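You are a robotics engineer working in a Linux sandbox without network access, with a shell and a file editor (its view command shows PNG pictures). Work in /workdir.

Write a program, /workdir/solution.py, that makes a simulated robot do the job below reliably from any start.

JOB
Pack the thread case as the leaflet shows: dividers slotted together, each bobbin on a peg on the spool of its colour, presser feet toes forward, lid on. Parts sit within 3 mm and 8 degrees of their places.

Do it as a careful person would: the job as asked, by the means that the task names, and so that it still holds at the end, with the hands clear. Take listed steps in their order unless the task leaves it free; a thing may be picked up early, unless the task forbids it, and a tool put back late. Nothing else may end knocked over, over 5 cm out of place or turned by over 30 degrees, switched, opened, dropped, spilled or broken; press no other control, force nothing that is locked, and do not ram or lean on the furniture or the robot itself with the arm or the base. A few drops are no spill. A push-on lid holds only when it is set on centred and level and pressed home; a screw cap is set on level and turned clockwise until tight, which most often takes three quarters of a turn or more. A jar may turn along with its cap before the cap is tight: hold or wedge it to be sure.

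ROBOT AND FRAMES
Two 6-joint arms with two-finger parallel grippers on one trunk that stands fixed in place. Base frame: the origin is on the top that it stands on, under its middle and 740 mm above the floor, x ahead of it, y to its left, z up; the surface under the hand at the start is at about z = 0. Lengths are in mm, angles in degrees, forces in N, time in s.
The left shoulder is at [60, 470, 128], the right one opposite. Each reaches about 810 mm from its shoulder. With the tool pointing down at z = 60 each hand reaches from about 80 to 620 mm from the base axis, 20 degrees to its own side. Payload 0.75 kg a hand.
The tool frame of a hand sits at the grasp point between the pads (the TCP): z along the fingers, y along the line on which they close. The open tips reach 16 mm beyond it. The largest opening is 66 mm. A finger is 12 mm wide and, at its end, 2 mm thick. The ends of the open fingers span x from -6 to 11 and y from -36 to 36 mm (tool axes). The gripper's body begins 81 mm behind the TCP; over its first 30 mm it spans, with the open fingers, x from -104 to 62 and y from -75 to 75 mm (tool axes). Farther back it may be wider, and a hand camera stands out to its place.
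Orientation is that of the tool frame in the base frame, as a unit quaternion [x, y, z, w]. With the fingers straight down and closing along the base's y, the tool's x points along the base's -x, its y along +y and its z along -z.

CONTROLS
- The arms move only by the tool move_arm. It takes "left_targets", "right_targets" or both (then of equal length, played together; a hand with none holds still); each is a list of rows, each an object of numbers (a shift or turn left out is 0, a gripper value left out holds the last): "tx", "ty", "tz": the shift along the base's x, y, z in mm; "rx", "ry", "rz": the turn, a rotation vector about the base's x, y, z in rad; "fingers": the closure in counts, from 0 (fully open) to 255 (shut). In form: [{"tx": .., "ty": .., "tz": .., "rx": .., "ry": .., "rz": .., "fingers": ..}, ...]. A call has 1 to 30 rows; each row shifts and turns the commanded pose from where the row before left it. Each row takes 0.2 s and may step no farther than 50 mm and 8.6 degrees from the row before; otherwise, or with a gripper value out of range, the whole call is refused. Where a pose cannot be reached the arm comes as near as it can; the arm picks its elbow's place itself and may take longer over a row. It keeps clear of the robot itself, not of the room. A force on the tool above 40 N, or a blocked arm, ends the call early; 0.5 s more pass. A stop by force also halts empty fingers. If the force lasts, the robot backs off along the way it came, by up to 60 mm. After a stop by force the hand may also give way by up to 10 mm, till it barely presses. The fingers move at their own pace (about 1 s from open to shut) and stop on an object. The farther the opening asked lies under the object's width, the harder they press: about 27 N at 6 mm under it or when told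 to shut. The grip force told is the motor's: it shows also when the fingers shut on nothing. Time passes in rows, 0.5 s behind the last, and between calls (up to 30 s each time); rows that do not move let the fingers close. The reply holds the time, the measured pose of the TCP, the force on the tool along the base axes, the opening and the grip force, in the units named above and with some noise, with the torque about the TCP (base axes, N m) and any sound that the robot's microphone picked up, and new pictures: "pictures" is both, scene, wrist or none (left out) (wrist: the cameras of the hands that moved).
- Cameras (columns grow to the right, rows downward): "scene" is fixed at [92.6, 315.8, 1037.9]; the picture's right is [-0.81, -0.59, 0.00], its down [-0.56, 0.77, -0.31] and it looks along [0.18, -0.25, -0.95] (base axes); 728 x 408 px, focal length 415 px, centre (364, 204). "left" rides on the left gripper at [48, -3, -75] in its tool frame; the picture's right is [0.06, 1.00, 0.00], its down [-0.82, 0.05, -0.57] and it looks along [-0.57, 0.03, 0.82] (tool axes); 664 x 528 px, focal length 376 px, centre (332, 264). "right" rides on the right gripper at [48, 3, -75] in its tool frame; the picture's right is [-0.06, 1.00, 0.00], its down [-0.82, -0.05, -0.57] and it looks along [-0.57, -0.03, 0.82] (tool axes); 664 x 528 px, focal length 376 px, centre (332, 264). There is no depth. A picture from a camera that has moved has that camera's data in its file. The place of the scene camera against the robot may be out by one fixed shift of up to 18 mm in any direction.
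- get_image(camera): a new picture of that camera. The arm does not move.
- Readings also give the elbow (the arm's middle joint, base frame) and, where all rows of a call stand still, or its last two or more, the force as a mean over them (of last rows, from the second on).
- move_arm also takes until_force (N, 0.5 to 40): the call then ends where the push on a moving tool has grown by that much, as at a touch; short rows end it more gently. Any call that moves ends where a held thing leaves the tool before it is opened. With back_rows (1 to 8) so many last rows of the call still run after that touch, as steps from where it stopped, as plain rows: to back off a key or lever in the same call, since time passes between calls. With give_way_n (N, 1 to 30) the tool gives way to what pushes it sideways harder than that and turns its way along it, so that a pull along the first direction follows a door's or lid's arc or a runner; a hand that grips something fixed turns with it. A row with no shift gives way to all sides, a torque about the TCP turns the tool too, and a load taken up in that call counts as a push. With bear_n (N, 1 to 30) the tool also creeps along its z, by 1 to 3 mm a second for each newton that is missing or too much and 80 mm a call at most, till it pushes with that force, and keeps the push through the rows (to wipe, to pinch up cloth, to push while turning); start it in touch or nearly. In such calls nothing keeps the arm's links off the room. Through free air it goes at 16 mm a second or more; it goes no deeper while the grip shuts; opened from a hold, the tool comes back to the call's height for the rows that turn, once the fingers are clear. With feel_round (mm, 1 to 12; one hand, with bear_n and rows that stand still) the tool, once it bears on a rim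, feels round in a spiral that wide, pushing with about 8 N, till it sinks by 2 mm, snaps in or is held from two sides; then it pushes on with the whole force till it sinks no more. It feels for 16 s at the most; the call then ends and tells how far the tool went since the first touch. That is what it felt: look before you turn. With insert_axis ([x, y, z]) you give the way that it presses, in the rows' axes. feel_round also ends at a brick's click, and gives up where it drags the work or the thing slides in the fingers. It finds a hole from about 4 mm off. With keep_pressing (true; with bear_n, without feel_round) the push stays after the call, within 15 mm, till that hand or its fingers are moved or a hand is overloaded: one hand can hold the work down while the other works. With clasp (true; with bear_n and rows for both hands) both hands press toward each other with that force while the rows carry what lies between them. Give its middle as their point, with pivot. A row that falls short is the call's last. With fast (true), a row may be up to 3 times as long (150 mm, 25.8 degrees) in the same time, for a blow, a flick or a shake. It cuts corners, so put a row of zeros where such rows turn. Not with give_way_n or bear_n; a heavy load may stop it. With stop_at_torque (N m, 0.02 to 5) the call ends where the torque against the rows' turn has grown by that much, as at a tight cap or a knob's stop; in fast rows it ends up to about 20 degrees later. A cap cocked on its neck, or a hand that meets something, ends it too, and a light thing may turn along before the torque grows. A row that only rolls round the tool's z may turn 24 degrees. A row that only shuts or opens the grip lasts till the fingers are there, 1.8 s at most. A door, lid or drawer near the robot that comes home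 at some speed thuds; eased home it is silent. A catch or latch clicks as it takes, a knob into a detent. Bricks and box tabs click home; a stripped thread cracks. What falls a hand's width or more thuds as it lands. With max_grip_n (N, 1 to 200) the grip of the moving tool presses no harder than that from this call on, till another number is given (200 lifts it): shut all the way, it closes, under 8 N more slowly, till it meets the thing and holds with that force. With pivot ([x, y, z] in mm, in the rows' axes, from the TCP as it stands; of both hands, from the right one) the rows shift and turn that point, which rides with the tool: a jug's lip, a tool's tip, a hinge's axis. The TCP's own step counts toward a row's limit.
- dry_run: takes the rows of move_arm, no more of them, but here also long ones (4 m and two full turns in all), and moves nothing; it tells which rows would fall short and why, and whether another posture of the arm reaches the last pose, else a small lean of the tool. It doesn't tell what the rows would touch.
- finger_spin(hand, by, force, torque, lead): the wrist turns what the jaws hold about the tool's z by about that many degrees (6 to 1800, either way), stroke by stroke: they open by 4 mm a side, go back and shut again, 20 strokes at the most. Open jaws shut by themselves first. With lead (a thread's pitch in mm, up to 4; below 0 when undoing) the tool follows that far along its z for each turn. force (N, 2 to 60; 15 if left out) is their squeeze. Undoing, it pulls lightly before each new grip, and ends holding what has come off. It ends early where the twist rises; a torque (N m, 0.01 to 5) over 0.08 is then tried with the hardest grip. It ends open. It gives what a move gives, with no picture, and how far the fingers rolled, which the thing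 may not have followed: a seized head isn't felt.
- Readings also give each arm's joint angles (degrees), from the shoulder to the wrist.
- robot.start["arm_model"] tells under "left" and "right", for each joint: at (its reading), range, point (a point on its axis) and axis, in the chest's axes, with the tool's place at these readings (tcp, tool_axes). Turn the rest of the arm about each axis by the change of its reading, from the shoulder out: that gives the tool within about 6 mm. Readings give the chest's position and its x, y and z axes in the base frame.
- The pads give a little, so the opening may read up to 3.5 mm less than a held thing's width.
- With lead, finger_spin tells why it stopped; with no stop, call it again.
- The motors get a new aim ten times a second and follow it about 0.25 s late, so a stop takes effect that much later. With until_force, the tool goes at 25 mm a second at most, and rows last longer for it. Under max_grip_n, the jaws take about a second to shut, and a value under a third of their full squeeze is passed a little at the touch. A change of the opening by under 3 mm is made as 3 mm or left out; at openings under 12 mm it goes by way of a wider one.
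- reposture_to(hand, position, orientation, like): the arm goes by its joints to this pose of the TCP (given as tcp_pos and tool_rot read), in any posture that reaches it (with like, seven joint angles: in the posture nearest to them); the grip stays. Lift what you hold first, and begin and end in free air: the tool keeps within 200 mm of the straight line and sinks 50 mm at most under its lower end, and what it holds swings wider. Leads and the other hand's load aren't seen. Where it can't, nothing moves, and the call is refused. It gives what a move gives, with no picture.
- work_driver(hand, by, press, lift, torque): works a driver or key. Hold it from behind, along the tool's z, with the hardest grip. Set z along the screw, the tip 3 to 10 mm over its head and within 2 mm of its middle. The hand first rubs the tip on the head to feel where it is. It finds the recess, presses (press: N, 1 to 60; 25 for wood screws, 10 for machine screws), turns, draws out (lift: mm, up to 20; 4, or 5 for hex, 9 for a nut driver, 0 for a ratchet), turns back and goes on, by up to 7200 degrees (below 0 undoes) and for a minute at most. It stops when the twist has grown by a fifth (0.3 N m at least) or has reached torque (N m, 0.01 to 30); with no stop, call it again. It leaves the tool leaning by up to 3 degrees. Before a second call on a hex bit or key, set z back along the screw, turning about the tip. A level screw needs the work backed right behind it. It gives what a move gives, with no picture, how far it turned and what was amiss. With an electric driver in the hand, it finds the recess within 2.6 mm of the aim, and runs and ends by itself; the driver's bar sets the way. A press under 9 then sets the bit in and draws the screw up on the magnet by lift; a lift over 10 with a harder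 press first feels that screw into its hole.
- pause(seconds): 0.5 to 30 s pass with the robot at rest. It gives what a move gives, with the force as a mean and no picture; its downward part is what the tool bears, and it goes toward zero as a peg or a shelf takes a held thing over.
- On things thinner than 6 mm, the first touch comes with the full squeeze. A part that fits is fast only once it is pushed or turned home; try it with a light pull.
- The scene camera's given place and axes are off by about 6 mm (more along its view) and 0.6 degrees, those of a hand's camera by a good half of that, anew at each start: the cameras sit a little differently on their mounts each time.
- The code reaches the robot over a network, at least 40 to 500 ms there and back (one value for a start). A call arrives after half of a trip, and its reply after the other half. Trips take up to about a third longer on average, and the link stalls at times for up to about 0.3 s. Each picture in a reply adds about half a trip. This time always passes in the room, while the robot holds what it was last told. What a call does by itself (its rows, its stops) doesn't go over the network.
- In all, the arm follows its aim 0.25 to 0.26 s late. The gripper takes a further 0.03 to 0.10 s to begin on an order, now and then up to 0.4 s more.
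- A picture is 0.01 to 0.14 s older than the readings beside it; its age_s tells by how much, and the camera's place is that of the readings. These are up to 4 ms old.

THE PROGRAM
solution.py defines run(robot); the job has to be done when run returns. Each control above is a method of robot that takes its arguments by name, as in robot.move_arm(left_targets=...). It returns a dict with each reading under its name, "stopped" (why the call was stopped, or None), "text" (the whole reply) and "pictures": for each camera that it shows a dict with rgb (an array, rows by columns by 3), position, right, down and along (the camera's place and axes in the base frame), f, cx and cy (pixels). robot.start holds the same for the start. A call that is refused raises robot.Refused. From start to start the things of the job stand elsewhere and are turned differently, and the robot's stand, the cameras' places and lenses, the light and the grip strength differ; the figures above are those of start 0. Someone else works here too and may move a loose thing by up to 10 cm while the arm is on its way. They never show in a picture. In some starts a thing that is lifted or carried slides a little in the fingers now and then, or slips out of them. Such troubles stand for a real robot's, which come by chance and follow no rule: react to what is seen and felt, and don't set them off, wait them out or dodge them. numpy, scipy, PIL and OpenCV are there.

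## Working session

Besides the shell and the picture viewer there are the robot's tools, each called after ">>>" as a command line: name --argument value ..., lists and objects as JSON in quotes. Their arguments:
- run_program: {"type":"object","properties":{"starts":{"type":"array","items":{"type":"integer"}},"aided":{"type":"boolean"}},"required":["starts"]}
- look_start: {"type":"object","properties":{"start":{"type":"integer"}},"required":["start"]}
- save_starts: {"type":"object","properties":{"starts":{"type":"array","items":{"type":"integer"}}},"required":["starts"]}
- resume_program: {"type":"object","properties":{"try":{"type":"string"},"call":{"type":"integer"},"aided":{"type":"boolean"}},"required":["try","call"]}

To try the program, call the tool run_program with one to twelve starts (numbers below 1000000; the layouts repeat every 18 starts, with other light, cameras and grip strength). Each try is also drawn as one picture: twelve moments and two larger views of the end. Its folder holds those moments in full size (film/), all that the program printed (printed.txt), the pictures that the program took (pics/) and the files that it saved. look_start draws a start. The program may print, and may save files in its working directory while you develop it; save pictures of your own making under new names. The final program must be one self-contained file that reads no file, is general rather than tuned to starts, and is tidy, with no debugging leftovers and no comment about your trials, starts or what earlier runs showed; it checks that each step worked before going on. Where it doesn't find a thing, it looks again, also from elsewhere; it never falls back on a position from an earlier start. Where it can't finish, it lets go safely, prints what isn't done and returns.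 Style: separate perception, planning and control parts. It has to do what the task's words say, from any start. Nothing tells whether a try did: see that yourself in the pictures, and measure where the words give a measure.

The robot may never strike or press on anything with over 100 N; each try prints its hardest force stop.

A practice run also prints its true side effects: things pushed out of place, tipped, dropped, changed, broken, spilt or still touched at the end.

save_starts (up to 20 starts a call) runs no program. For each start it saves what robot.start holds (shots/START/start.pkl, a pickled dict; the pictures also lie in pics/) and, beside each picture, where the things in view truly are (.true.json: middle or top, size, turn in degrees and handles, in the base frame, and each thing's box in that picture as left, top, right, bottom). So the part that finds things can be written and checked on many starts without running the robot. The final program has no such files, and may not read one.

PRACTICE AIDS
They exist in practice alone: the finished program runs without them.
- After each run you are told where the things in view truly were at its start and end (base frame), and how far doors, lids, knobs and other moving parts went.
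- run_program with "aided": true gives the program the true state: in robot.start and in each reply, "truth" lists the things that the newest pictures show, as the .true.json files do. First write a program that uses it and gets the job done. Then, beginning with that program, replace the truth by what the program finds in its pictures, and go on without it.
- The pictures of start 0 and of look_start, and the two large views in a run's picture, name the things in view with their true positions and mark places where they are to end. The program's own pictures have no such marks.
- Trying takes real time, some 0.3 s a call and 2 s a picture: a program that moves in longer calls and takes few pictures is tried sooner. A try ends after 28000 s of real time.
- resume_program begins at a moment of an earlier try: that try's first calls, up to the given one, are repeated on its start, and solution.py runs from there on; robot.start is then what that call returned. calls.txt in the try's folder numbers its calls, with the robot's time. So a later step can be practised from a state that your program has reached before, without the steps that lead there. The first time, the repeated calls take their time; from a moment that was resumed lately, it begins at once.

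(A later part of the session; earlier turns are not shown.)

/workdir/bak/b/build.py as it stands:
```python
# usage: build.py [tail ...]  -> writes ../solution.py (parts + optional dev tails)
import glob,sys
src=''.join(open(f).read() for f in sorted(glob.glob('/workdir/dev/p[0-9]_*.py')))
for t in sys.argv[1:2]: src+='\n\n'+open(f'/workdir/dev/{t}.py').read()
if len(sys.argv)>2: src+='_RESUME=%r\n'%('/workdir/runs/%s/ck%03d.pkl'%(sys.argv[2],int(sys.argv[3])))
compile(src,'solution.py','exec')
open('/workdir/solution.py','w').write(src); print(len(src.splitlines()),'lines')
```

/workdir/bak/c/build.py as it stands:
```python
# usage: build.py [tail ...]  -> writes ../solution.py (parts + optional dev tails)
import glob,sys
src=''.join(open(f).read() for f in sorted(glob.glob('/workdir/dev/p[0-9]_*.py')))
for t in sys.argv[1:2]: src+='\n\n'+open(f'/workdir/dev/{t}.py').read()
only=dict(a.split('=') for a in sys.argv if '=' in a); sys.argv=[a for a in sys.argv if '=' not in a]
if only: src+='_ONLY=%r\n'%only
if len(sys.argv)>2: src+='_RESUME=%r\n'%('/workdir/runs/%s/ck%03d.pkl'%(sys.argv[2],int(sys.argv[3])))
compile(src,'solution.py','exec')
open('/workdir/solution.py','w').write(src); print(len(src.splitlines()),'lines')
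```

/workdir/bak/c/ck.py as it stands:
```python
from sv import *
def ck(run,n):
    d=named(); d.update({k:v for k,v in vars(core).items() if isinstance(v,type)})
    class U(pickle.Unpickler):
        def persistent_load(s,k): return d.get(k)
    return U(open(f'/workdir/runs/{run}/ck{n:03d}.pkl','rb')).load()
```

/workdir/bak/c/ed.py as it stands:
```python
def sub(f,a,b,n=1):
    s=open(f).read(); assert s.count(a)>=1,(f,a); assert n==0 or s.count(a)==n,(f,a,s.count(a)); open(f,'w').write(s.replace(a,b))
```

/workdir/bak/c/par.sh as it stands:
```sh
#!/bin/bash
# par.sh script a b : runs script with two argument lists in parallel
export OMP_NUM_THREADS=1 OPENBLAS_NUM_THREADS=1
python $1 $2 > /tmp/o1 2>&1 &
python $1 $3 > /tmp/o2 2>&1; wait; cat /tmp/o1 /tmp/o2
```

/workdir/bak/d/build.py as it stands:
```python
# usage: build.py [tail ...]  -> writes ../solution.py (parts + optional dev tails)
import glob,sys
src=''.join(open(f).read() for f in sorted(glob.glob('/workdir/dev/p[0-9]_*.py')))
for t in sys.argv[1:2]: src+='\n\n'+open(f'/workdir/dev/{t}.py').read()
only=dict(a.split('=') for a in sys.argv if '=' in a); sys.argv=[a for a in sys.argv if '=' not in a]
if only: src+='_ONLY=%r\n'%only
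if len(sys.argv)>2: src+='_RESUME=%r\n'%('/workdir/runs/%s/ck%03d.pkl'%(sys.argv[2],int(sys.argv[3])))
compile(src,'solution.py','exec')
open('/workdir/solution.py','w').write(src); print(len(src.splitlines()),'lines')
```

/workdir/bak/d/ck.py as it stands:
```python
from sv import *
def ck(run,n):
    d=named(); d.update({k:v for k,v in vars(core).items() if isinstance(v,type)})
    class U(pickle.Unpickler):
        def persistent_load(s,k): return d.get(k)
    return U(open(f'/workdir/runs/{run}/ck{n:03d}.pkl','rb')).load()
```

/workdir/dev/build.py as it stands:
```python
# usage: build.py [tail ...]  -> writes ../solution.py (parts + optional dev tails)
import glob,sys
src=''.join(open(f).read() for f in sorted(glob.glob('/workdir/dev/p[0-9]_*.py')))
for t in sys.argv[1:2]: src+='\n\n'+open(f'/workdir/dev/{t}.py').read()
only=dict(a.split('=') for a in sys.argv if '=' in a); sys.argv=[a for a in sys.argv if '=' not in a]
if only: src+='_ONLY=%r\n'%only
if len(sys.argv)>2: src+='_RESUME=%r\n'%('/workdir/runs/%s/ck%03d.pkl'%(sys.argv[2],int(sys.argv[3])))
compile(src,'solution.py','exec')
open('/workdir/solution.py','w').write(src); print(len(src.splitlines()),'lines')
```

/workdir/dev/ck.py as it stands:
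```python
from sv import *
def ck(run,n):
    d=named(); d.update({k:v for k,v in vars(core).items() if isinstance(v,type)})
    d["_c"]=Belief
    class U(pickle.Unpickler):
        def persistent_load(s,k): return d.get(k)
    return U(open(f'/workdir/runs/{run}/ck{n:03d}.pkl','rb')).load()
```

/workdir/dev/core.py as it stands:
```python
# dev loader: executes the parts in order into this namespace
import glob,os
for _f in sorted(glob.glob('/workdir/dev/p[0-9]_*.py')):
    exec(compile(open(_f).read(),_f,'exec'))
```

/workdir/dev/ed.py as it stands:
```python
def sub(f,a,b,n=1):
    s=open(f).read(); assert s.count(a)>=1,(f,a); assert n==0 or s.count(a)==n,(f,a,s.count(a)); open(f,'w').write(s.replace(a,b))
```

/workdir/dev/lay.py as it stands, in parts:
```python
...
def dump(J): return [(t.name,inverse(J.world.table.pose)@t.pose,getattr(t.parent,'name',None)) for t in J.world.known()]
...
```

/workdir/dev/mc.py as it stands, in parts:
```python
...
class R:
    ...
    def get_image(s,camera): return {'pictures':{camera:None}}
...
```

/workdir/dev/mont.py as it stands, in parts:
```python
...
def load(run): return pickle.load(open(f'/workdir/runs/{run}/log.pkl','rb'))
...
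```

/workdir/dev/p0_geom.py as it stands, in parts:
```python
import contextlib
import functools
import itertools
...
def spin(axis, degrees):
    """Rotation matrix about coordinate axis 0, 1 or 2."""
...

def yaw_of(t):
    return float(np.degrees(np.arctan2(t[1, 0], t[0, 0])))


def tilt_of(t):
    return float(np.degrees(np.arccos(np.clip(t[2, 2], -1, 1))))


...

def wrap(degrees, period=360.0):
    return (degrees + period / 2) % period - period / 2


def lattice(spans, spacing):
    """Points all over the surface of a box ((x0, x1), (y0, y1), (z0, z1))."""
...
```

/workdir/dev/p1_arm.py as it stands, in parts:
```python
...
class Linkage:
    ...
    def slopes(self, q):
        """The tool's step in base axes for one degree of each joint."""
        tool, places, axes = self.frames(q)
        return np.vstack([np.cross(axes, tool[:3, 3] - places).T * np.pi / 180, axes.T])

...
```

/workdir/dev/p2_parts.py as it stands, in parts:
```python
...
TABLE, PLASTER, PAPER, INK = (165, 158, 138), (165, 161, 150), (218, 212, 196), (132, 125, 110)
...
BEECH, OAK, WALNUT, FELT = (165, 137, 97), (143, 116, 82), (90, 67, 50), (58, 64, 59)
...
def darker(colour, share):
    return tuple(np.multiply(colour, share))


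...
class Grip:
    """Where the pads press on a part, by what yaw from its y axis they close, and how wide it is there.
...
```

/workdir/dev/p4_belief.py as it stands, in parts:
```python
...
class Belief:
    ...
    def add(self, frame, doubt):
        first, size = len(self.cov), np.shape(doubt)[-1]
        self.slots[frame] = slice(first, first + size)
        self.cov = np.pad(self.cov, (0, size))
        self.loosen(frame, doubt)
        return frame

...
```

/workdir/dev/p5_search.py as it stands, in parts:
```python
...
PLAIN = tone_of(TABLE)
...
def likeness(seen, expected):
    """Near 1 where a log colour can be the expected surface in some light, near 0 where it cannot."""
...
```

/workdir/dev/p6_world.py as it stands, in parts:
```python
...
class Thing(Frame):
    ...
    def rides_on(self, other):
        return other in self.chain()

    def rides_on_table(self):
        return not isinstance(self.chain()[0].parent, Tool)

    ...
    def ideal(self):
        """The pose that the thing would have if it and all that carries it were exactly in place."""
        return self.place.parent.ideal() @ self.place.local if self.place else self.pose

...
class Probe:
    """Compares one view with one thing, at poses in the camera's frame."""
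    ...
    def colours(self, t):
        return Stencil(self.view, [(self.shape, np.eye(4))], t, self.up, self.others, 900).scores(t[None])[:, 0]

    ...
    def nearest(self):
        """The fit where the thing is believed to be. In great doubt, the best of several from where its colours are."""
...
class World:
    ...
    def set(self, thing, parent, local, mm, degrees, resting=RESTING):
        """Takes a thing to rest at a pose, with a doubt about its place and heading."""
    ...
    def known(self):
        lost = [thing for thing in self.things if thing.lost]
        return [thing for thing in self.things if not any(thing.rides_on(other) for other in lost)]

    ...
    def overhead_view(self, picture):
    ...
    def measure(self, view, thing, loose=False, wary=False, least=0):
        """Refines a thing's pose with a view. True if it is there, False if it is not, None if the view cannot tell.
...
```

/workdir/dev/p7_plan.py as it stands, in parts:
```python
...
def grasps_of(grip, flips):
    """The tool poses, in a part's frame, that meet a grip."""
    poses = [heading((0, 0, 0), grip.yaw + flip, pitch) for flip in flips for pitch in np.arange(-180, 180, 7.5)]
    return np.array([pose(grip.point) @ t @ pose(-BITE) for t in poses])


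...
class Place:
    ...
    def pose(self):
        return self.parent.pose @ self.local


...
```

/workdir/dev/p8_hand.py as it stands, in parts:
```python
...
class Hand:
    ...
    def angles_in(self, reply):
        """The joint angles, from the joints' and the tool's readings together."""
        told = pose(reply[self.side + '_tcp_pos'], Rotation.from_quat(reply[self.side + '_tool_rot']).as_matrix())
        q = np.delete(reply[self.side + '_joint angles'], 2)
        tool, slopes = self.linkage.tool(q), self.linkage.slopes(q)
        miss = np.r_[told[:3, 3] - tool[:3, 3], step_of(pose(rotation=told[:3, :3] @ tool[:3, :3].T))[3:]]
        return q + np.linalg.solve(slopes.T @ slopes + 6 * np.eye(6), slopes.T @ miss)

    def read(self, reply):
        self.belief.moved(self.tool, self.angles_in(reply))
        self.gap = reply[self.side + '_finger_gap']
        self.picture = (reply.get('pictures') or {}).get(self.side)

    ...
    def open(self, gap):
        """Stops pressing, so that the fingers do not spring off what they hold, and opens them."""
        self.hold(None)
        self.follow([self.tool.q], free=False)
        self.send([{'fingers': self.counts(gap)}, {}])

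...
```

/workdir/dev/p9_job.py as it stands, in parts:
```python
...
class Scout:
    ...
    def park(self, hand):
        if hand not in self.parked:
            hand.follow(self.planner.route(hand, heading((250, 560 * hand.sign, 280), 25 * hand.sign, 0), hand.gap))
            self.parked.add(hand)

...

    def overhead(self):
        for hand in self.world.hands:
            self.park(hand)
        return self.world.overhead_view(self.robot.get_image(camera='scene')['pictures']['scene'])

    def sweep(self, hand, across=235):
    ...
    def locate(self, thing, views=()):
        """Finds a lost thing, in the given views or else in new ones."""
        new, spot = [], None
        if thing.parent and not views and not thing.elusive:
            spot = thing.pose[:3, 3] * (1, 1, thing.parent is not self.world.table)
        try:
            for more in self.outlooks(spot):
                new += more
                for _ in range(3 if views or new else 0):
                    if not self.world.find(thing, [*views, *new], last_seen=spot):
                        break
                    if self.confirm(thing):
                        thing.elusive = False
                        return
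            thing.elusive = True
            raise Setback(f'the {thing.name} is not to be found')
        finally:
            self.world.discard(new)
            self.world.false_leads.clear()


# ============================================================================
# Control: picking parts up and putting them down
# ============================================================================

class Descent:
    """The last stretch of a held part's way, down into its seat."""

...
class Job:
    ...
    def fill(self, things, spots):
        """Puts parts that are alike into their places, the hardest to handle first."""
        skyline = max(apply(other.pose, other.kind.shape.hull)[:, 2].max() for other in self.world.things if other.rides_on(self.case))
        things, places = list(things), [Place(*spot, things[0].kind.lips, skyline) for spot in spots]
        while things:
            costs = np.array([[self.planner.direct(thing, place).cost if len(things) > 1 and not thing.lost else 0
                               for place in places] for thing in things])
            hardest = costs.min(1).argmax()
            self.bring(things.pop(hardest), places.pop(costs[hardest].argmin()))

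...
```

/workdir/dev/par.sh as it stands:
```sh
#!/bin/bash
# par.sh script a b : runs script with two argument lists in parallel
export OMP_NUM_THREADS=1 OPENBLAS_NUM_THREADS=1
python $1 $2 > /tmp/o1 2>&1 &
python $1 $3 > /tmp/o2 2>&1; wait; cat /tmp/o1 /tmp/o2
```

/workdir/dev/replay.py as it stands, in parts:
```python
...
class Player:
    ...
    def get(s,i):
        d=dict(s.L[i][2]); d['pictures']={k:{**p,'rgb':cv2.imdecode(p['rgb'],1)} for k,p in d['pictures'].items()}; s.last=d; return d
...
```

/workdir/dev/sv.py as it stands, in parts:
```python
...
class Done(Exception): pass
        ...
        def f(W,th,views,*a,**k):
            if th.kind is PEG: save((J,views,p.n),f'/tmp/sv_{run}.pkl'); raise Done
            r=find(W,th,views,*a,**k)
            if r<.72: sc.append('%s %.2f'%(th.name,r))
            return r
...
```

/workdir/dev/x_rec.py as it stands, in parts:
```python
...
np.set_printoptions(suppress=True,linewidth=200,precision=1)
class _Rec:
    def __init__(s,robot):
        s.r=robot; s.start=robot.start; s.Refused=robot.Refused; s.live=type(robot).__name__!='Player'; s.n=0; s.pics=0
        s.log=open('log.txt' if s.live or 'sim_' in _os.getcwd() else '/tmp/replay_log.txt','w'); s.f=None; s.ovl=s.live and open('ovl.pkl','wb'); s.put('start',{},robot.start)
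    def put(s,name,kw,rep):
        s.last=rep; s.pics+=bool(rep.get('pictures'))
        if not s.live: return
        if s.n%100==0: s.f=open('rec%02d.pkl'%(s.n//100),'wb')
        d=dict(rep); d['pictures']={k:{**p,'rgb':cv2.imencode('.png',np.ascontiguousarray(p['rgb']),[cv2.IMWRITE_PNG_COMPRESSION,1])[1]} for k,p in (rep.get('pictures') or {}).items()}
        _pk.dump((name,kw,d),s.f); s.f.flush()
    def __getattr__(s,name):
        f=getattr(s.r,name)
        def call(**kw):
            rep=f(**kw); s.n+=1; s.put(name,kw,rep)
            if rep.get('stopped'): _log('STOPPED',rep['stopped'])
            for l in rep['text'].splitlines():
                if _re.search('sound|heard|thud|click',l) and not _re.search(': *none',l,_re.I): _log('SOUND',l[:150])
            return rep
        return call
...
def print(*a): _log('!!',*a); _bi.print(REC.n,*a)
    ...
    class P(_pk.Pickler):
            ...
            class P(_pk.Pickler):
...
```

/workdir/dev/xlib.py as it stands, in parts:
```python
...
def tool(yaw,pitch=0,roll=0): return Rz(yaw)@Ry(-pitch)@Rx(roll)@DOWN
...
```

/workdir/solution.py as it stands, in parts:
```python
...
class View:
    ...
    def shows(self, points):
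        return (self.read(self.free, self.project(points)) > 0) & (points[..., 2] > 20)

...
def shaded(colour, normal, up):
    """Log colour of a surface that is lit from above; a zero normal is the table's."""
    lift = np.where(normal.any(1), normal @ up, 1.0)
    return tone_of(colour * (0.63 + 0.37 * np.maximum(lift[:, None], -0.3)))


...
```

View /workdir/v/a.png

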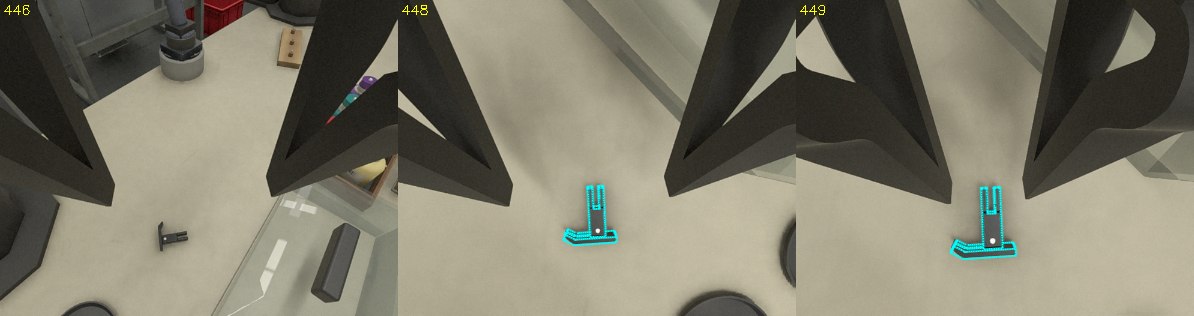

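```bash
cd /workdir/dev; cat > mv.py <<'E'
# unexplained moves of things that were not held
from replay import *
import re
for r in sorted(glob.glob(f'/workdir/runs/{sys.argv[1]}_start*')):
    run=r.split('/')[-1]; L=Player(run).L; log=open(r+'/log.txt').read(); last={}; done=set()
    B=[(int(n),nm) for n,nm in re.findall(r'(\d+) BRING (.*) clock',log)]; PK=[int(n) for n in re.findall(r'(\d+) +picked',log)]
    for n,(_,kw,d) in enumerate(L):
        cur=[nm for k,nm in B if k<n][-1:] or ['survey']
        if n+3 in PK: done.add(cur[0].split()[0]+cur[0].split()[-1])
        for t in d.get('truth') or []:
            nm=t['name']; key={'case lid':'lidlid'}.get(nm,nm.split()[0]+nm.split()[-1])
            if key in done or sum(x['name']==nm for x in L[0][2]['truth'])>1 or nm in('bobbin peg','cone holder','short divider'): continue
            c=np.array(t['centre'])
            if nm in last and 9<np.linalg.norm(c-last[nm][1])<130 and c[1]>-500: print(run[:3],run[9:],nm,'%d-%d'%(last[nm][0],n),'%.0f mm'%np.linalg.norm(c-last[nm][1]),'during',cur[0])
            last[nm]=n,c
E
./par.sh mv.py "02[023]" "02[49]"
```

```text
020 71 red spool 78-79 58 mm during red spool
020 71 red spool 79-80 10 mm during red spool
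022 73 purple spool 101-102 57 mm during purple spool
022 73 purple spool 102-103 12 mm during purple spool
022 75 thread case 64-65 11 mm during long divider
022 75 thread case 65-66 11 mm during long divider
022 76 teal spool 101-102 68 mm during teal spool
023 93 teal spool 130-131 62 mm during teal spool
023 95 cone dish 411-411 110 mm during lid
023 95 cone dish 411-412 110 mm during lid
023 96 thread case 38-39 9 mm during long divider
023 96 teal spool 122-123 60 mm during teal spool
023 97 cone dish 446-446 110 mm during lid
023 98 teal spool 129-130 51 mm during teal spool
024 110 thread case 37-38 9 mm during long divider
024 120 purple spool 161-162 23 mm during purple spool
024 120 purple spool 162-163 39 mm during purple spool
029 129 cone dish 555-555 110 mm during lid
029 129 cone dish 555-556 110 mm during lid
029 129 cone dish 556-556 110 mm during lid
029 129 cone dish 556-556 110 mm during lid
```

```bash
cd /workdir/dev; cat > t.py <<'E'
from ck import *
import glob,os
from replay import Player
out=[]
for r in sorted(glob.glob('/workdir/runs/02[349]_start*')):
    run=r.split('/')[-1]; n=min(int(os.path.basename(f)[2:5]) for f in glob.glob(r+'/ck*.pkl')); J=ck(run,n); W=J.world; p=Player(run)
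    i=next(i for i,l in enumerate(p.L) if i and 'scene' in l[2]['pictures']); d=p.get(i)
    for h in J.hands: h.tool.q=h.angles_in(p.L[i-1][2])
    v=W.overhead_view(d['pictures']['scene']); lid=J.lid; t0=lid.local.copy(); res=[]
    for s in ((0,0),(25,0),(0,-25),(-60,0),(0,60)):
        lid.local=pose((*s,0))@t0; P=Probe(W,v,lid); m,w=P.colours(P.guess); f=P.nearest(); res.append('%.2f/%.2f'%(P.colours(f.pose)[0] if f else m,f.match if f else 0))
    out.append([[float(x) for x in a.split('/')] for a in res]+[[w,P.doubt]])
o=np.array(out); np.set_printoptions(precision=2,suppress=True,linewidth=200)
print(len(o)); print(np.percentile(o,[0,10,50,90,100],axis=0).reshape(5,-1))
E
python t.py 2>&1 | tail -8
```

```text
28
[[ 0.39  0.4  -0.33  0.06 -0.28  0.08 -0.48  0.05 -0.46  0.04 29.02  2.04]
 [ 0.63  0.56 -0.08  0.17 -0.08  0.19 -0.33  0.12 -0.39  0.07 36.67  2.55]
 [ 0.77  0.66  0.04  0.23  0.27  0.33 -0.24  0.17 -0.05  0.28 39.4   2.99]
 [ 0.87  0.68  0.35  0.36  0.33  0.38 -0.06  0.26  0.04  0.32 40.    4.03]
 [ 0.89  0.71  0.36  0.39  0.48  0.48 -0.03  0.29  0.22  0.35 40.    4.49]]
```

```bash
cd /workdir/dev; python - <<'E'
from ed import sub
f='p9_job.py'
sub(f,'''    def overhead(self):
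        for hand in self.world.hands:
            self.park(hand)
        return self.world.overhead_view(self.robot.get_image(camera='scene')['pictures']['scene'])
''','''    def glance(self):
        return self.world.overhead_view(self.robot.get_image(camera='scene')['pictures']['scene'])

    def overhead(self):
        for hand in self.world.hands:
            self.park(hand)
        return self.glance()
''')
sub(f,'''            self.world.false_leads.clear()
''','''            self.world.false_leads.clear()

    def keep_track(self, thing):
        """Makes sure from above that a large thing has not been moved into the hands' way."""
        if not thing.lost and self.world.measure(self.glance(), thing, least=0.6) is False:
            thing.lost = True
            with contextlib.suppress(Setback):
                self.locate(thing)
''')
sub(f,'''        while things:
''','''        while things:
            self.scout.keep_track(self.lid)
''')
E
for a in "139 191" "128 148" "135 271" "133 326"; do set -- $a; echo "== $1"; ./lg 029_start$1 $(($2-14)) $2 'divider|case|settle' | cut -c1-110 | grep -v "g miss" | tail -7; done
```

```text
== 139
180 m peg .36 .47 w34 [0 .1 .1 0 0 0]
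180 m red spool .30 .69 w31 [-.1 0 .3 .1 .1 0]
180 true-est [.5 .1 1.3]
190 m peg False .32 .17 w30 SHIFT .29/98>.32/123 
190 m red spool .24 .42 w21 [-.7 .3 0 .1 -.2 0]
190 true-est [.4 .4 -.7]
191 !! the peg does not go home
== 128
143 m peg .31 .38 w34 [-.1 0 -.4 .1 -.2 0]
143 m purple spool .29 .51 w19 [-.1 .1 .3 0 .1 0]
143 true-est [.2 .7 1.3]
147 m peg False .36 .24 w35 SHIFT .26/78>.36/93 
147 m purple spool .26 .39 w11 [.7 .3 .3 .1 0 0]
147 true-est [0 -1.0 1.5]
148 !! the peg does not go home
== 135
260 true-est [-.3 -.6 .9]
265 peck failed [0 0]
270 m purple bobbin False .35 .47 w30 SHIFT .34/161>.35/153 
270 m purple spool .30 .58 w23 [.1 .7 .1 .1 -.2 -.1]
270 m peg .58 -.54 w2 [0 -.1 -.2 0 0 0]
270 true-est [.4 -.3 -.1]
271 !! the purple bobbin does not go home
== 133
319 m gold foot .30 .27 w26 [0 0 0 0 0 .1]
319 m foot block .38 .57 w24 [-.2 0 -.1 -.1 .1 -.1]
319 true-est [.1 .4 .8]
325 m gold foot False .37 -.32 w28 SHIFT .22/105>.37/162 
325 m foot block .37 .52 w15 [-.2 .1 0 -.1 0 -.2]
325 true-est [0 .4 .3]
326 !! the gold foot does not go home
```

```bash
cd /workdir/dev; ls ../runs/029_start139 | grep -v "^ck\|^rec"; grep INSPECT ../runs/029_start139/log.txt | cut -c1-330; grep -h TRUTH ../runs/029_*/log.txt | python -c "
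import sys,ast
for l in sys.stdin:
    d=ast.literal_eval(l[l.index('{'):]); c=d['thread case']; k=d.get('case lid'); print(k and ([a-b for a,b in zip(k[0],c[0])],(k[1]-c[1])%180,k[2]),end=' ')"; python build.py; awk 'length>130' ../solution.py | wc -l; awk 'length>120' ../solution.py | wc -l; df -h /workdir | tail -1
```

```text
calls.txt
events.pkl
film
film.png
log.txt
ovl.pkl
pics
printed.txt
solution.py
377 INSPECT ldi[-0.1 -0.1] sdi[-0.1 -0.2] sdi[0.7 -0.9] rsp[0.5 0.5] tsp[-0.5 -0.2] psp[0.5 0.0] ppe[0.7 0.7] ppe[-0.6 0.1] ppe[0.2 0.3] rbo[0.9 0.7] tbo[-0.3 -0.9] pbo[0.5 0.6] fbl[-0.1 -0.6] obo[-0.3 -1.6] pti[0.3 -1.0] gfo[-0.2 -1.1] wfo[0.3 -0.5] bfo[-0.2 -0.5] []
([1.0, 0.0, 57.0], 0.0, 0) ([1.0, 0.0, 57.0], 0.0, 0) ([0.0, 0.0, 57.0], 0.0, 0) ([0.0, 1.0, 57.0], 0.0, 0) ([0.0, 0.0, 57.0], 0.0, 0) ([1.0, 0.0, 57.0], 0.0, 0) ([-1.0, 0.0, 57.0], 0.0, 0) ([1.0, 0.0, 57.0], 0.0, 0) ([0.0, 1.0, 57.0], 0.0, 0) ([1.0, 0.0, 57.0], 0.0, 0) 2492 lines
19
69
/dev/vda        252G  9.4G   72G  12% /
```

```bash
cd /workdir/dev; awk 'length>128 {print FILENAME":"FNR": "$0}' p[0-9]_*.py; grep -n "#" p1_arm.py p3_edges.py p5_search.py | grep -v "=====" | cut -c1-150; python -m pyflakes ../solution.py 2>&1 | head
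```

```text
p1_arm.py:57:         """How far the gripper, taken as some generous balls, is from the arm's base. The robot lets it come no nearer than 0."""
p2_parts.py:37:     prints = [((-191, -116), (206, 240), FELT), ((-68, 14), (26, 74), darker(INK, 0.7)), ((70, 179), (16, 84), darker(INK, 0.8)),
p2_parts.py:56:     boxes += [(x, (-2, 2), z, BEECH) for xs, z in ((ends, (root, neck)), (ends + inward, (neck, mouth))) for x in xs.reshape(-1, 2)]
p2_parts.py:57:     return Shape(boxes + [((-1.06, 1.06), (-2, 2), (-1.06, 1.06), BEECH, pose((x, 0, neck), spin(1, 45))) for x in (ends + inward)[1:-1]])
p2_parts.py:173:              [Grip((0, 0, 31), 0, 46), Grip((0, 0, 31), 90, 59, 0.4), Grip((0, 0, 34), 90, 59, 0.8), Grip((0, 0, 16), 0, 46, 5)],
p2_parts.py:176: LID = Kind(Shape([((-107.8, 107.8), (-68.6, 68.6), (0, 73), GLASS), HANDLE]), 2, (), [Grip((0, 0, 83), 0, 16)], force=27, lips=[7.5], mass=0.55)
p5_search.py:84:         trust = likeness(tones - np.clip(dimming, -0.5, 0)[..., None], self.backdrop) * np.exp(2 * (self.backdrop - PLAIN).mean(1))
p5_search.py:125:             vote = likeness(tones, shaded(colour, normal, up)[only]) - np.maximum(likeness(tones, shaded(backdrop, facing, up)), 0.25)
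p5_search.py:154:         open_, bare = (view.read(uncovered(view, [(shape, table @ t) for shape, t in bodies]), pixels) for bodies in (solid, clear))
p5_search.py:195:     found = sorted((refine(start @ standing(0, 0, 0, yaw), coarse, 80 + 2 * radius, ()) for yaw in yaws), key=lambda m: -m.score)
p5_search.py:233:         fit = fit_edges(view, lambda t: visible_edges(view, shape, t, among, table[:3, 2]), table @ match.pose @ rest, spread @ spread.T)
p6_world.py:91:         held = [(other.cover(), inverse(world.table.pose) @ other.pose) for other in world.known() if not other.rides_on_table()]
p6_world.py:152:             thing.scale = twins[0].scale if twins else self.belief.add(Scale((0, 0, 0.8 * shape.height)), [0.3 + 15 / shape.radius])
p6_world.py:189:         self.set(thing, parent, standing(*np.clip(off[:2], -play, play)) @ seat, min(play, 1), min(2 * play, 2), (0.35, 0.2, 0.2))
p6_world.py:194:             self.belief.turn(thing, max(thing.kind.turns, key=lambda turn: np.trace(inverse(thing.place.local) @ thing.local @ turn)))
p6_world.py:343:         leads = spots(views, kind.mark, 20 if near is None else 4, lambda points: self.vacant(points, kind) & close(points), solid, clear)
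p6_world.py:355:         return [Sighting(match.score + outline_match(match, kind.shape, rest, others) - 0.08 * (tilt_of(rest) > 1), parent, match.pose @ rest)
p7_plan.py:23:     fingers = [lattice(((-4.9 - 0.37 * up, 4.9 + 0.2 * up), (gap / 2, gap / 2 + 1.5 + 0.45 * up), (16 - up, 16 - up)), 4 + up / 8)
p7_plan.py:98:         return Relief([(thing.kind.shape, thing.pose) for thing in self.world.known() if thing.rides_on_table() and thing not in but])
p7_plan.py:140:         return {(hand, grip): self.stances(hand, relief, t @ kind.turns[:, None] @ grasps_of(grip, flips), grip.width + spread, rise)
p7_plan.py:252:         tools = np.array([heading(point, yaw, pitch) @ pose(-ahead) for yaw in range(0, 360, 15) for pitch in range(-15, 60, 15)])
p7_plan.py:278:             ends = [self.within_reach(hand, raised(t, level - low)) if low < level else t for t, low in zip((start, goal), lowest)]
p8_hand.py:20:         mount = pose(EYE - (0, 2.7 * self.sign, 0), spin(0, -2.41 * self.sign) @ spin(1, -35.03) @ spin(2, 90 - 4.2 * self.sign))
p8_hand.py:127:             slopes = (carry_step(pose(now[:3, 3] - apply(now, points.mean(0)))) @ self.linkage.slopes(self.tool.q))[[0, 1, 2, 5]]
p9_job.py:187:                                      spin(2, slope * (y1 - y2)) @ spin(1, slope * (z2 - z1))) for shift, z1, z2, y1, y2 in course])
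p9_job.py:435:         things = [*self.spools, self.block, *self.cans, *self.holders, self.lid, *self.dividers, *self.bobbins, *self.pegs, *self.feet]
p9_job.py:466:         return np.linalg.norm(apply(off - np.eye(4), (0, 0, shape.middle[2]))) < share * self.SHIFT and turn < share * self.TURN * 0.7
p9_job.py:503:         skyline = max(apply(other.pose, other.kind.shape.hull)[:, 2].max() for other in self.world.things if other.rides_on(self.case))
p9_job.py:513:         """Looks the packed case over from two sides. Gives the parts that are gone, or that stand too far off with their load."""
p9_job.py:520:         strays = [thing.chain()[1] for thing in self.contents if np.linalg.norm((thing.pose - thing.ideal())[:2, 3]) > 0.72 * self.SHIFT]
p1_arm.py:4:# The arm's kinematics
p3_edges.py:4:# Perception: fitting a shape to the edges in a picture
p5_search.py:4:# Perception: finding a shape by its colours
python3.13: No module named pyflakes
```

```bash
cd /workdir/dev; cp ../solution.py /tmp/before.py; python - <<'E'
from ed import sub
def br(f,a,pad):
    """break a line at the | in a"""
    l,r=a.split('|'); sub(f,l+' '+r,l+'\n'+' '*pad+r)
sub('p1_arm.py','How far the gripper, taken as some generous balls, is from the arm\'s base. The robot lets it come no nearer than 0.',
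    'How far the gripper, taken as some generous balls, is from the arm\'s base. The robot stops it at 0.')
f='p2_parts.py'
sub(f,''' ((70, 179), (16, 84), darker(INK, 0.8)),
              ((-181''','''
              ((70, 179), (16, 84), darker(INK, 0.8)), ((-181''')
br(f,'z, BEECH)|for xs, z in',14)
br(f,'spin(1, 45)))|for x in (ends',26)
sub(f,''' Grip((0, 0, 16), 0, 46, 5)],
             force=20''','''
              Grip((0, 0, 16), 0, 46, 5)], force=20''')
br(f,'0, 16)],|force=27, lips=[7.5]',11)
f='p5_search.py'
sub(f,'self.backdrop) * np.exp(2 * (self.backdrop - PLAIN).mean(1))','self.backdrop) \\\n            * np.exp(2 * (self.backdrop - PLAIN).mean(1))')
sub(f,'[only]) - np.maximum(likeness(tones, shaded(backdrop','[only]) \\\n                - np.maximum(likeness(tones, shaded(backdrop')
br(f,'pixels)|for bodies in (solid, clear))',23)
br(f,'for yaw in yaws),|key=lambda m',19)
br(f,'table[:3, 2]),|table @ match.pose @ rest',24)
f='p6_world.py'
br(f,'@ other.pose)|for other in world.known() if not other.rides_on_table()]',16)
sub(f,'if twins else self.belief.add(Scale','if twins else \\\n                self.belief.add(Scale')
br(f,'@ seat,|min(play, 1)',17)
br(f,'max(thing.kind.turns,|key=lambda turn',40)
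br(f,'20 if near is None else 4,|lambda points',22)
br(f,'(tilt_of(rest) > 1),|parent, match.pose @ rest)',25)
f='p7_plan.py'
sub(f,'''(16 - up, 16 - up)), 4 + up / 8)
               for up''','''(16 - up, 16 - up)),
                       4 + up / 8) for up''')
br(f,'for thing in self.world.known()|if thing.rides_on_table() and',23)
br(f,'grasps_of(grip, flips),|grip.width + spread',43)
br(f,'@ pose(-ahead)|for yaw in range',26)
br(f,'if low < level else t|for t, low in zip',20)
f='p8_hand.py'
br(f,'2.7 * self.sign, 0),|spin(0, -2.41',21)
sub(f,'points.mean(0)))) @ self.linkage.slopes(self.tool.q))[[0, 1, 2, 5]]','points.mean(0))))\n                      @ self.linkage.slopes(self.tool.q))[[0, 1, 2, 5]]')
f='p9_job.py'
br(f,'(z2 - z1)))|for shift, z1',32)
br(f,'*self.holders, self.lid,|*self.dividers',18)
sub(f,'< share * self.SHIFT and turn','< share * self.SHIFT \\\n            and turn')
br(f,'[:, 2].max()|for other in self.world.things if other.rides_on(self.case))',22)
sub(f,'Gives the parts that are gone, or that stand too far off with their load.','Gives the parts that are gone, or too far off with their load.')
br(f,'for thing in self.contents|if np.linalg.norm((thing.pose - thing.ideal())',18)
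sub('p0_geom.py','import contextlib\n','''"""Packs the thread case as its leaflet shows.

Perception fits models of the parts to the pictures, and keeps one Kalman filter over all poses and the arms' errors.
Planning picks hands, grips and routes on a relief of the table.
Control moves one arm at a time, with a look before and after each step.
"""

import contextlib
''')
E
python build.py; python - <<'E'
import ast,re
def norm(p):
    t=ast.parse(open(p).read())
    for n in ast.walk(t):
        if isinstance(n,(ast.Module,ast.FunctionDef,ast.ClassDef)) and ast.get_docstring(n): n.body=n.body[1:]
    return ast.dump(t)
print('same',norm('/tmp/before.py')==norm('/workdir/solution.py'))
s=open('/workdir/solution.py').read(); t=ast.parse(s)
names=[n.name for n in ast.walk(t) if isinstance(n,(ast.FunctionDef,ast.ClassDef))]+[n.id for n in ast.walk(t) if isinstance(n,ast.Name) and isinstance(n.ctx,ast.Store)]+[n.attr for n in ast.walk(t) if isinstance(n,ast.Attribute) and isinstance(n.ctx,ast.Store)]+[a.arg for n in ast.walk(t) if isinstance(n,ast.arguments) for a in n.args]+['linalg','ndimage']
print('unused',[n for n in set(names) if len(re.findall(r'\b'+n+r'\b',s))<2])
for f in ast.walk(t):
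    if isinstance(f,ast.FunctionDef):
        st={n.id for n in ast.walk(f) if isinstance(n,ast.Name) and isinstance(n.ctx,ast.Store)}|{a.arg for a in f.args.args}; ld={n.id for n in ast.walk(f) if isinstance(n,ast.Name) and isinstance(n.ctx,ast.Load)}
        if st-ld-{'_','self'}: print(f.name,st-ld-{'_','self'})
print(max(map(len,s.splitlines())))
E
python build.py x_rec; mkdir -p ../bak/i; cp p*.py x_rec.py ../bak/i/; ./par.sh sim.py 4:5:m 17:1:sm | cut -c1-400
```

```text
2524 lines
same True
unused ['yaw_of', 'run', 'wrap']
128
2675 lines
4:5:m OK 381c 197s 29 moved pin tin; 49 moved lid; 80 moved foot block; 234 the foot block is not where it was; 275 the pin tin is not where it was; 343 moved lid; 380 The thread case is packed.
17:1:sm OK 414c 201s 33 moved peg; 68 slid short divider; 77 the short divider does not go home; 167 slid peg; 413 Not in place: short divider
```

```bash
cd /workdir/dev; python - <<'E'
from ed import sub
a='''def yaw_of(t):
    return float(np.degrees(np.arctan2(t[1, 0], t[0, 0])))


'''
b='''def wrap(degrees, period=360.0):
    return (degrees + period / 2) % period - period / 2


'''
sub('p0_geom.py',a,''); sub('p0_geom.py',b,'')
sub('x_rec.py','class _Rec:',a+b+'class _Rec:')
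open('core.py','a').write('\n'+a+b)
E
./lg sim_17_1_sm 66 420 'settle|true-est|g miss' | grep "short\|INSPECT\|!!" | cut -c1-130 | tail -14;  grep -A25 "^77 !!" ../runs/sim_17_1_sm/log.txt | grep "put off"; grep "put off" ../runs/sim_17_1_sm/log.txt | head -4
```

```text
388 m short divider .93 .91 w34 [0 .1 .1 0 0 -.1]
388 m short divider .83 .93 w3 [0 0 0 0 0 0]
389 m short divider .87 .89 w3 [0 0 0 0 0 0]
389 m short divider .86 .92 w40 [0 0 0 0 0 0]
389 INSPECT ldi[-1.3 -.6] sdi[-1.6 -2.3] sdi[-.2 .5] rsp[.3 1.2] tsp[1.4 -.7] psp[-.8 .4] ppe[1.2 -.4] ppe[-1.0 .8] ppe[-.1 1.5] r
389 BRING short divider clock 727 cpu 185 real 186
390 m short divider .92 .91 w33 [0 0 0 0 0 0]
390 m short divider .84 .93 w3 [.1 0 0 0 0 0]
391 m short divider .89 .87 w4 [0 .1 -.1 0 0 0]
391 m short divider .77 .92 w40 [0 0 0 0 0 0]
391 INSPECT ldi[-1.3 -.6] sdi[-1.6 -2.3] sdi[-.3 .5] rsp[.4 1.2] tsp[1.4 -.7] psp[-.8 .4] ppe[1.2 -.4] ppe[-1.0 .8] ppe[0 1.5] rbo
391 BRING short divider clock 738 cpu 191 real 192
413 !! Not in place: short divider
413 !! pics 162 cpu 200 real 201 MB 223
90  put off [0.6 -0.7 -0.0 0.0 0.2]
40  put off [-0.3 1.4 -0.1 0.1 -0.3]
59  put off [1.3 2.1 -0.2 0.1 -0.3]
90  put off [0.6 -0.7 -0.0 0.0 0.2]
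108  put off [-0.0 -0.4 -0.3 0.1 0.1]
```

```bash
cd /workdir/dev; python - <<'E'
from ed import sub
sub('p9_job.py','''for thing in self.contents
                  if np.linalg.norm((thing.pose''','''for thing in self.contents if thing not in self.dividers
                  and np.linalg.norm((thing.pose''')
E
python build.py x_rec; cp p*.py x_rec.py ../bak/i/; cat ev.py | head -30 | cut -c1-260
```

```text
2675 lines
# ev.py RUN [n ...] : true errors in the case frame (aided runs) at call n (default: last)
import pickle,glob,sys,numpy as np
def load(run):
    L=[]
    for name in sorted(glob.glob(f'/workdir/runs/{run}/rec*.pkl')):
        f=open(name,'rb')
        try:
            while 1: L.append(pickle.load(f)[2].get('truth') or [])
        except EOFError: pass
    return L
G={'long divider':[(0,0,18)],'short divider':[(-33.5,0,18),(33.5,0,18)],'foot block':[(0,-28.5,25)],'oil bottle':[(-67,-31,45)],'pin tin':[(67,-31,28.5)],
 'bobbin peg':[(x,31,67) for x in (-67,0,67)]}
for c,x in zip(('red','teal','purple'),(-67,0,67)): G[c+' spool']=[(x,31,35)]; G[c+' bobbin']=[(x,31,79)]
for c,x in zip(('gold','white','black'),(-19,0,19)): G[c+' presser foot']=[(x,-28.5,53)]
def errs(T):
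    c=[t for t in T if t['name']=='thread case']
    if not c: return []
    c=c[0]; a=np.radians(c['yaw']); R=np.array([[np.cos(a),np.sin(a),0],[-np.sin(a),np.cos(a),0],[0,0,1]]); out=[]
    for t in T:
        if t['name'] in G:
            p=R@(np.array(t['centre'])-(*c['centre'][:2],0)); e=min((p-g for g in G[t['name']]),key=np.linalg.norm)
            out.append((t['name'],e,t.get('tilt',0),(t.get('yaw',0)-c['yaw'])%360))
    return out
if __name__=='__main__':
    L=load(sys.argv[1])
    for n in sys.argv[2:] or [max(i for i,t in enumerate(L) if len(t)>10)]:
        print(n,'; '.join('%s %.1f %.1f %.0f%s%s'%(nm.replace(' presser foot','F').replace('divider','D').replace(' spool','S').replace(' bobbin','B'),*e,' t%d'%t if t else '',' y%d'%y if 'foot' in nm else '') for nm,e,t,y in errs(L[int(n)]) if np.linalg.norm(
```

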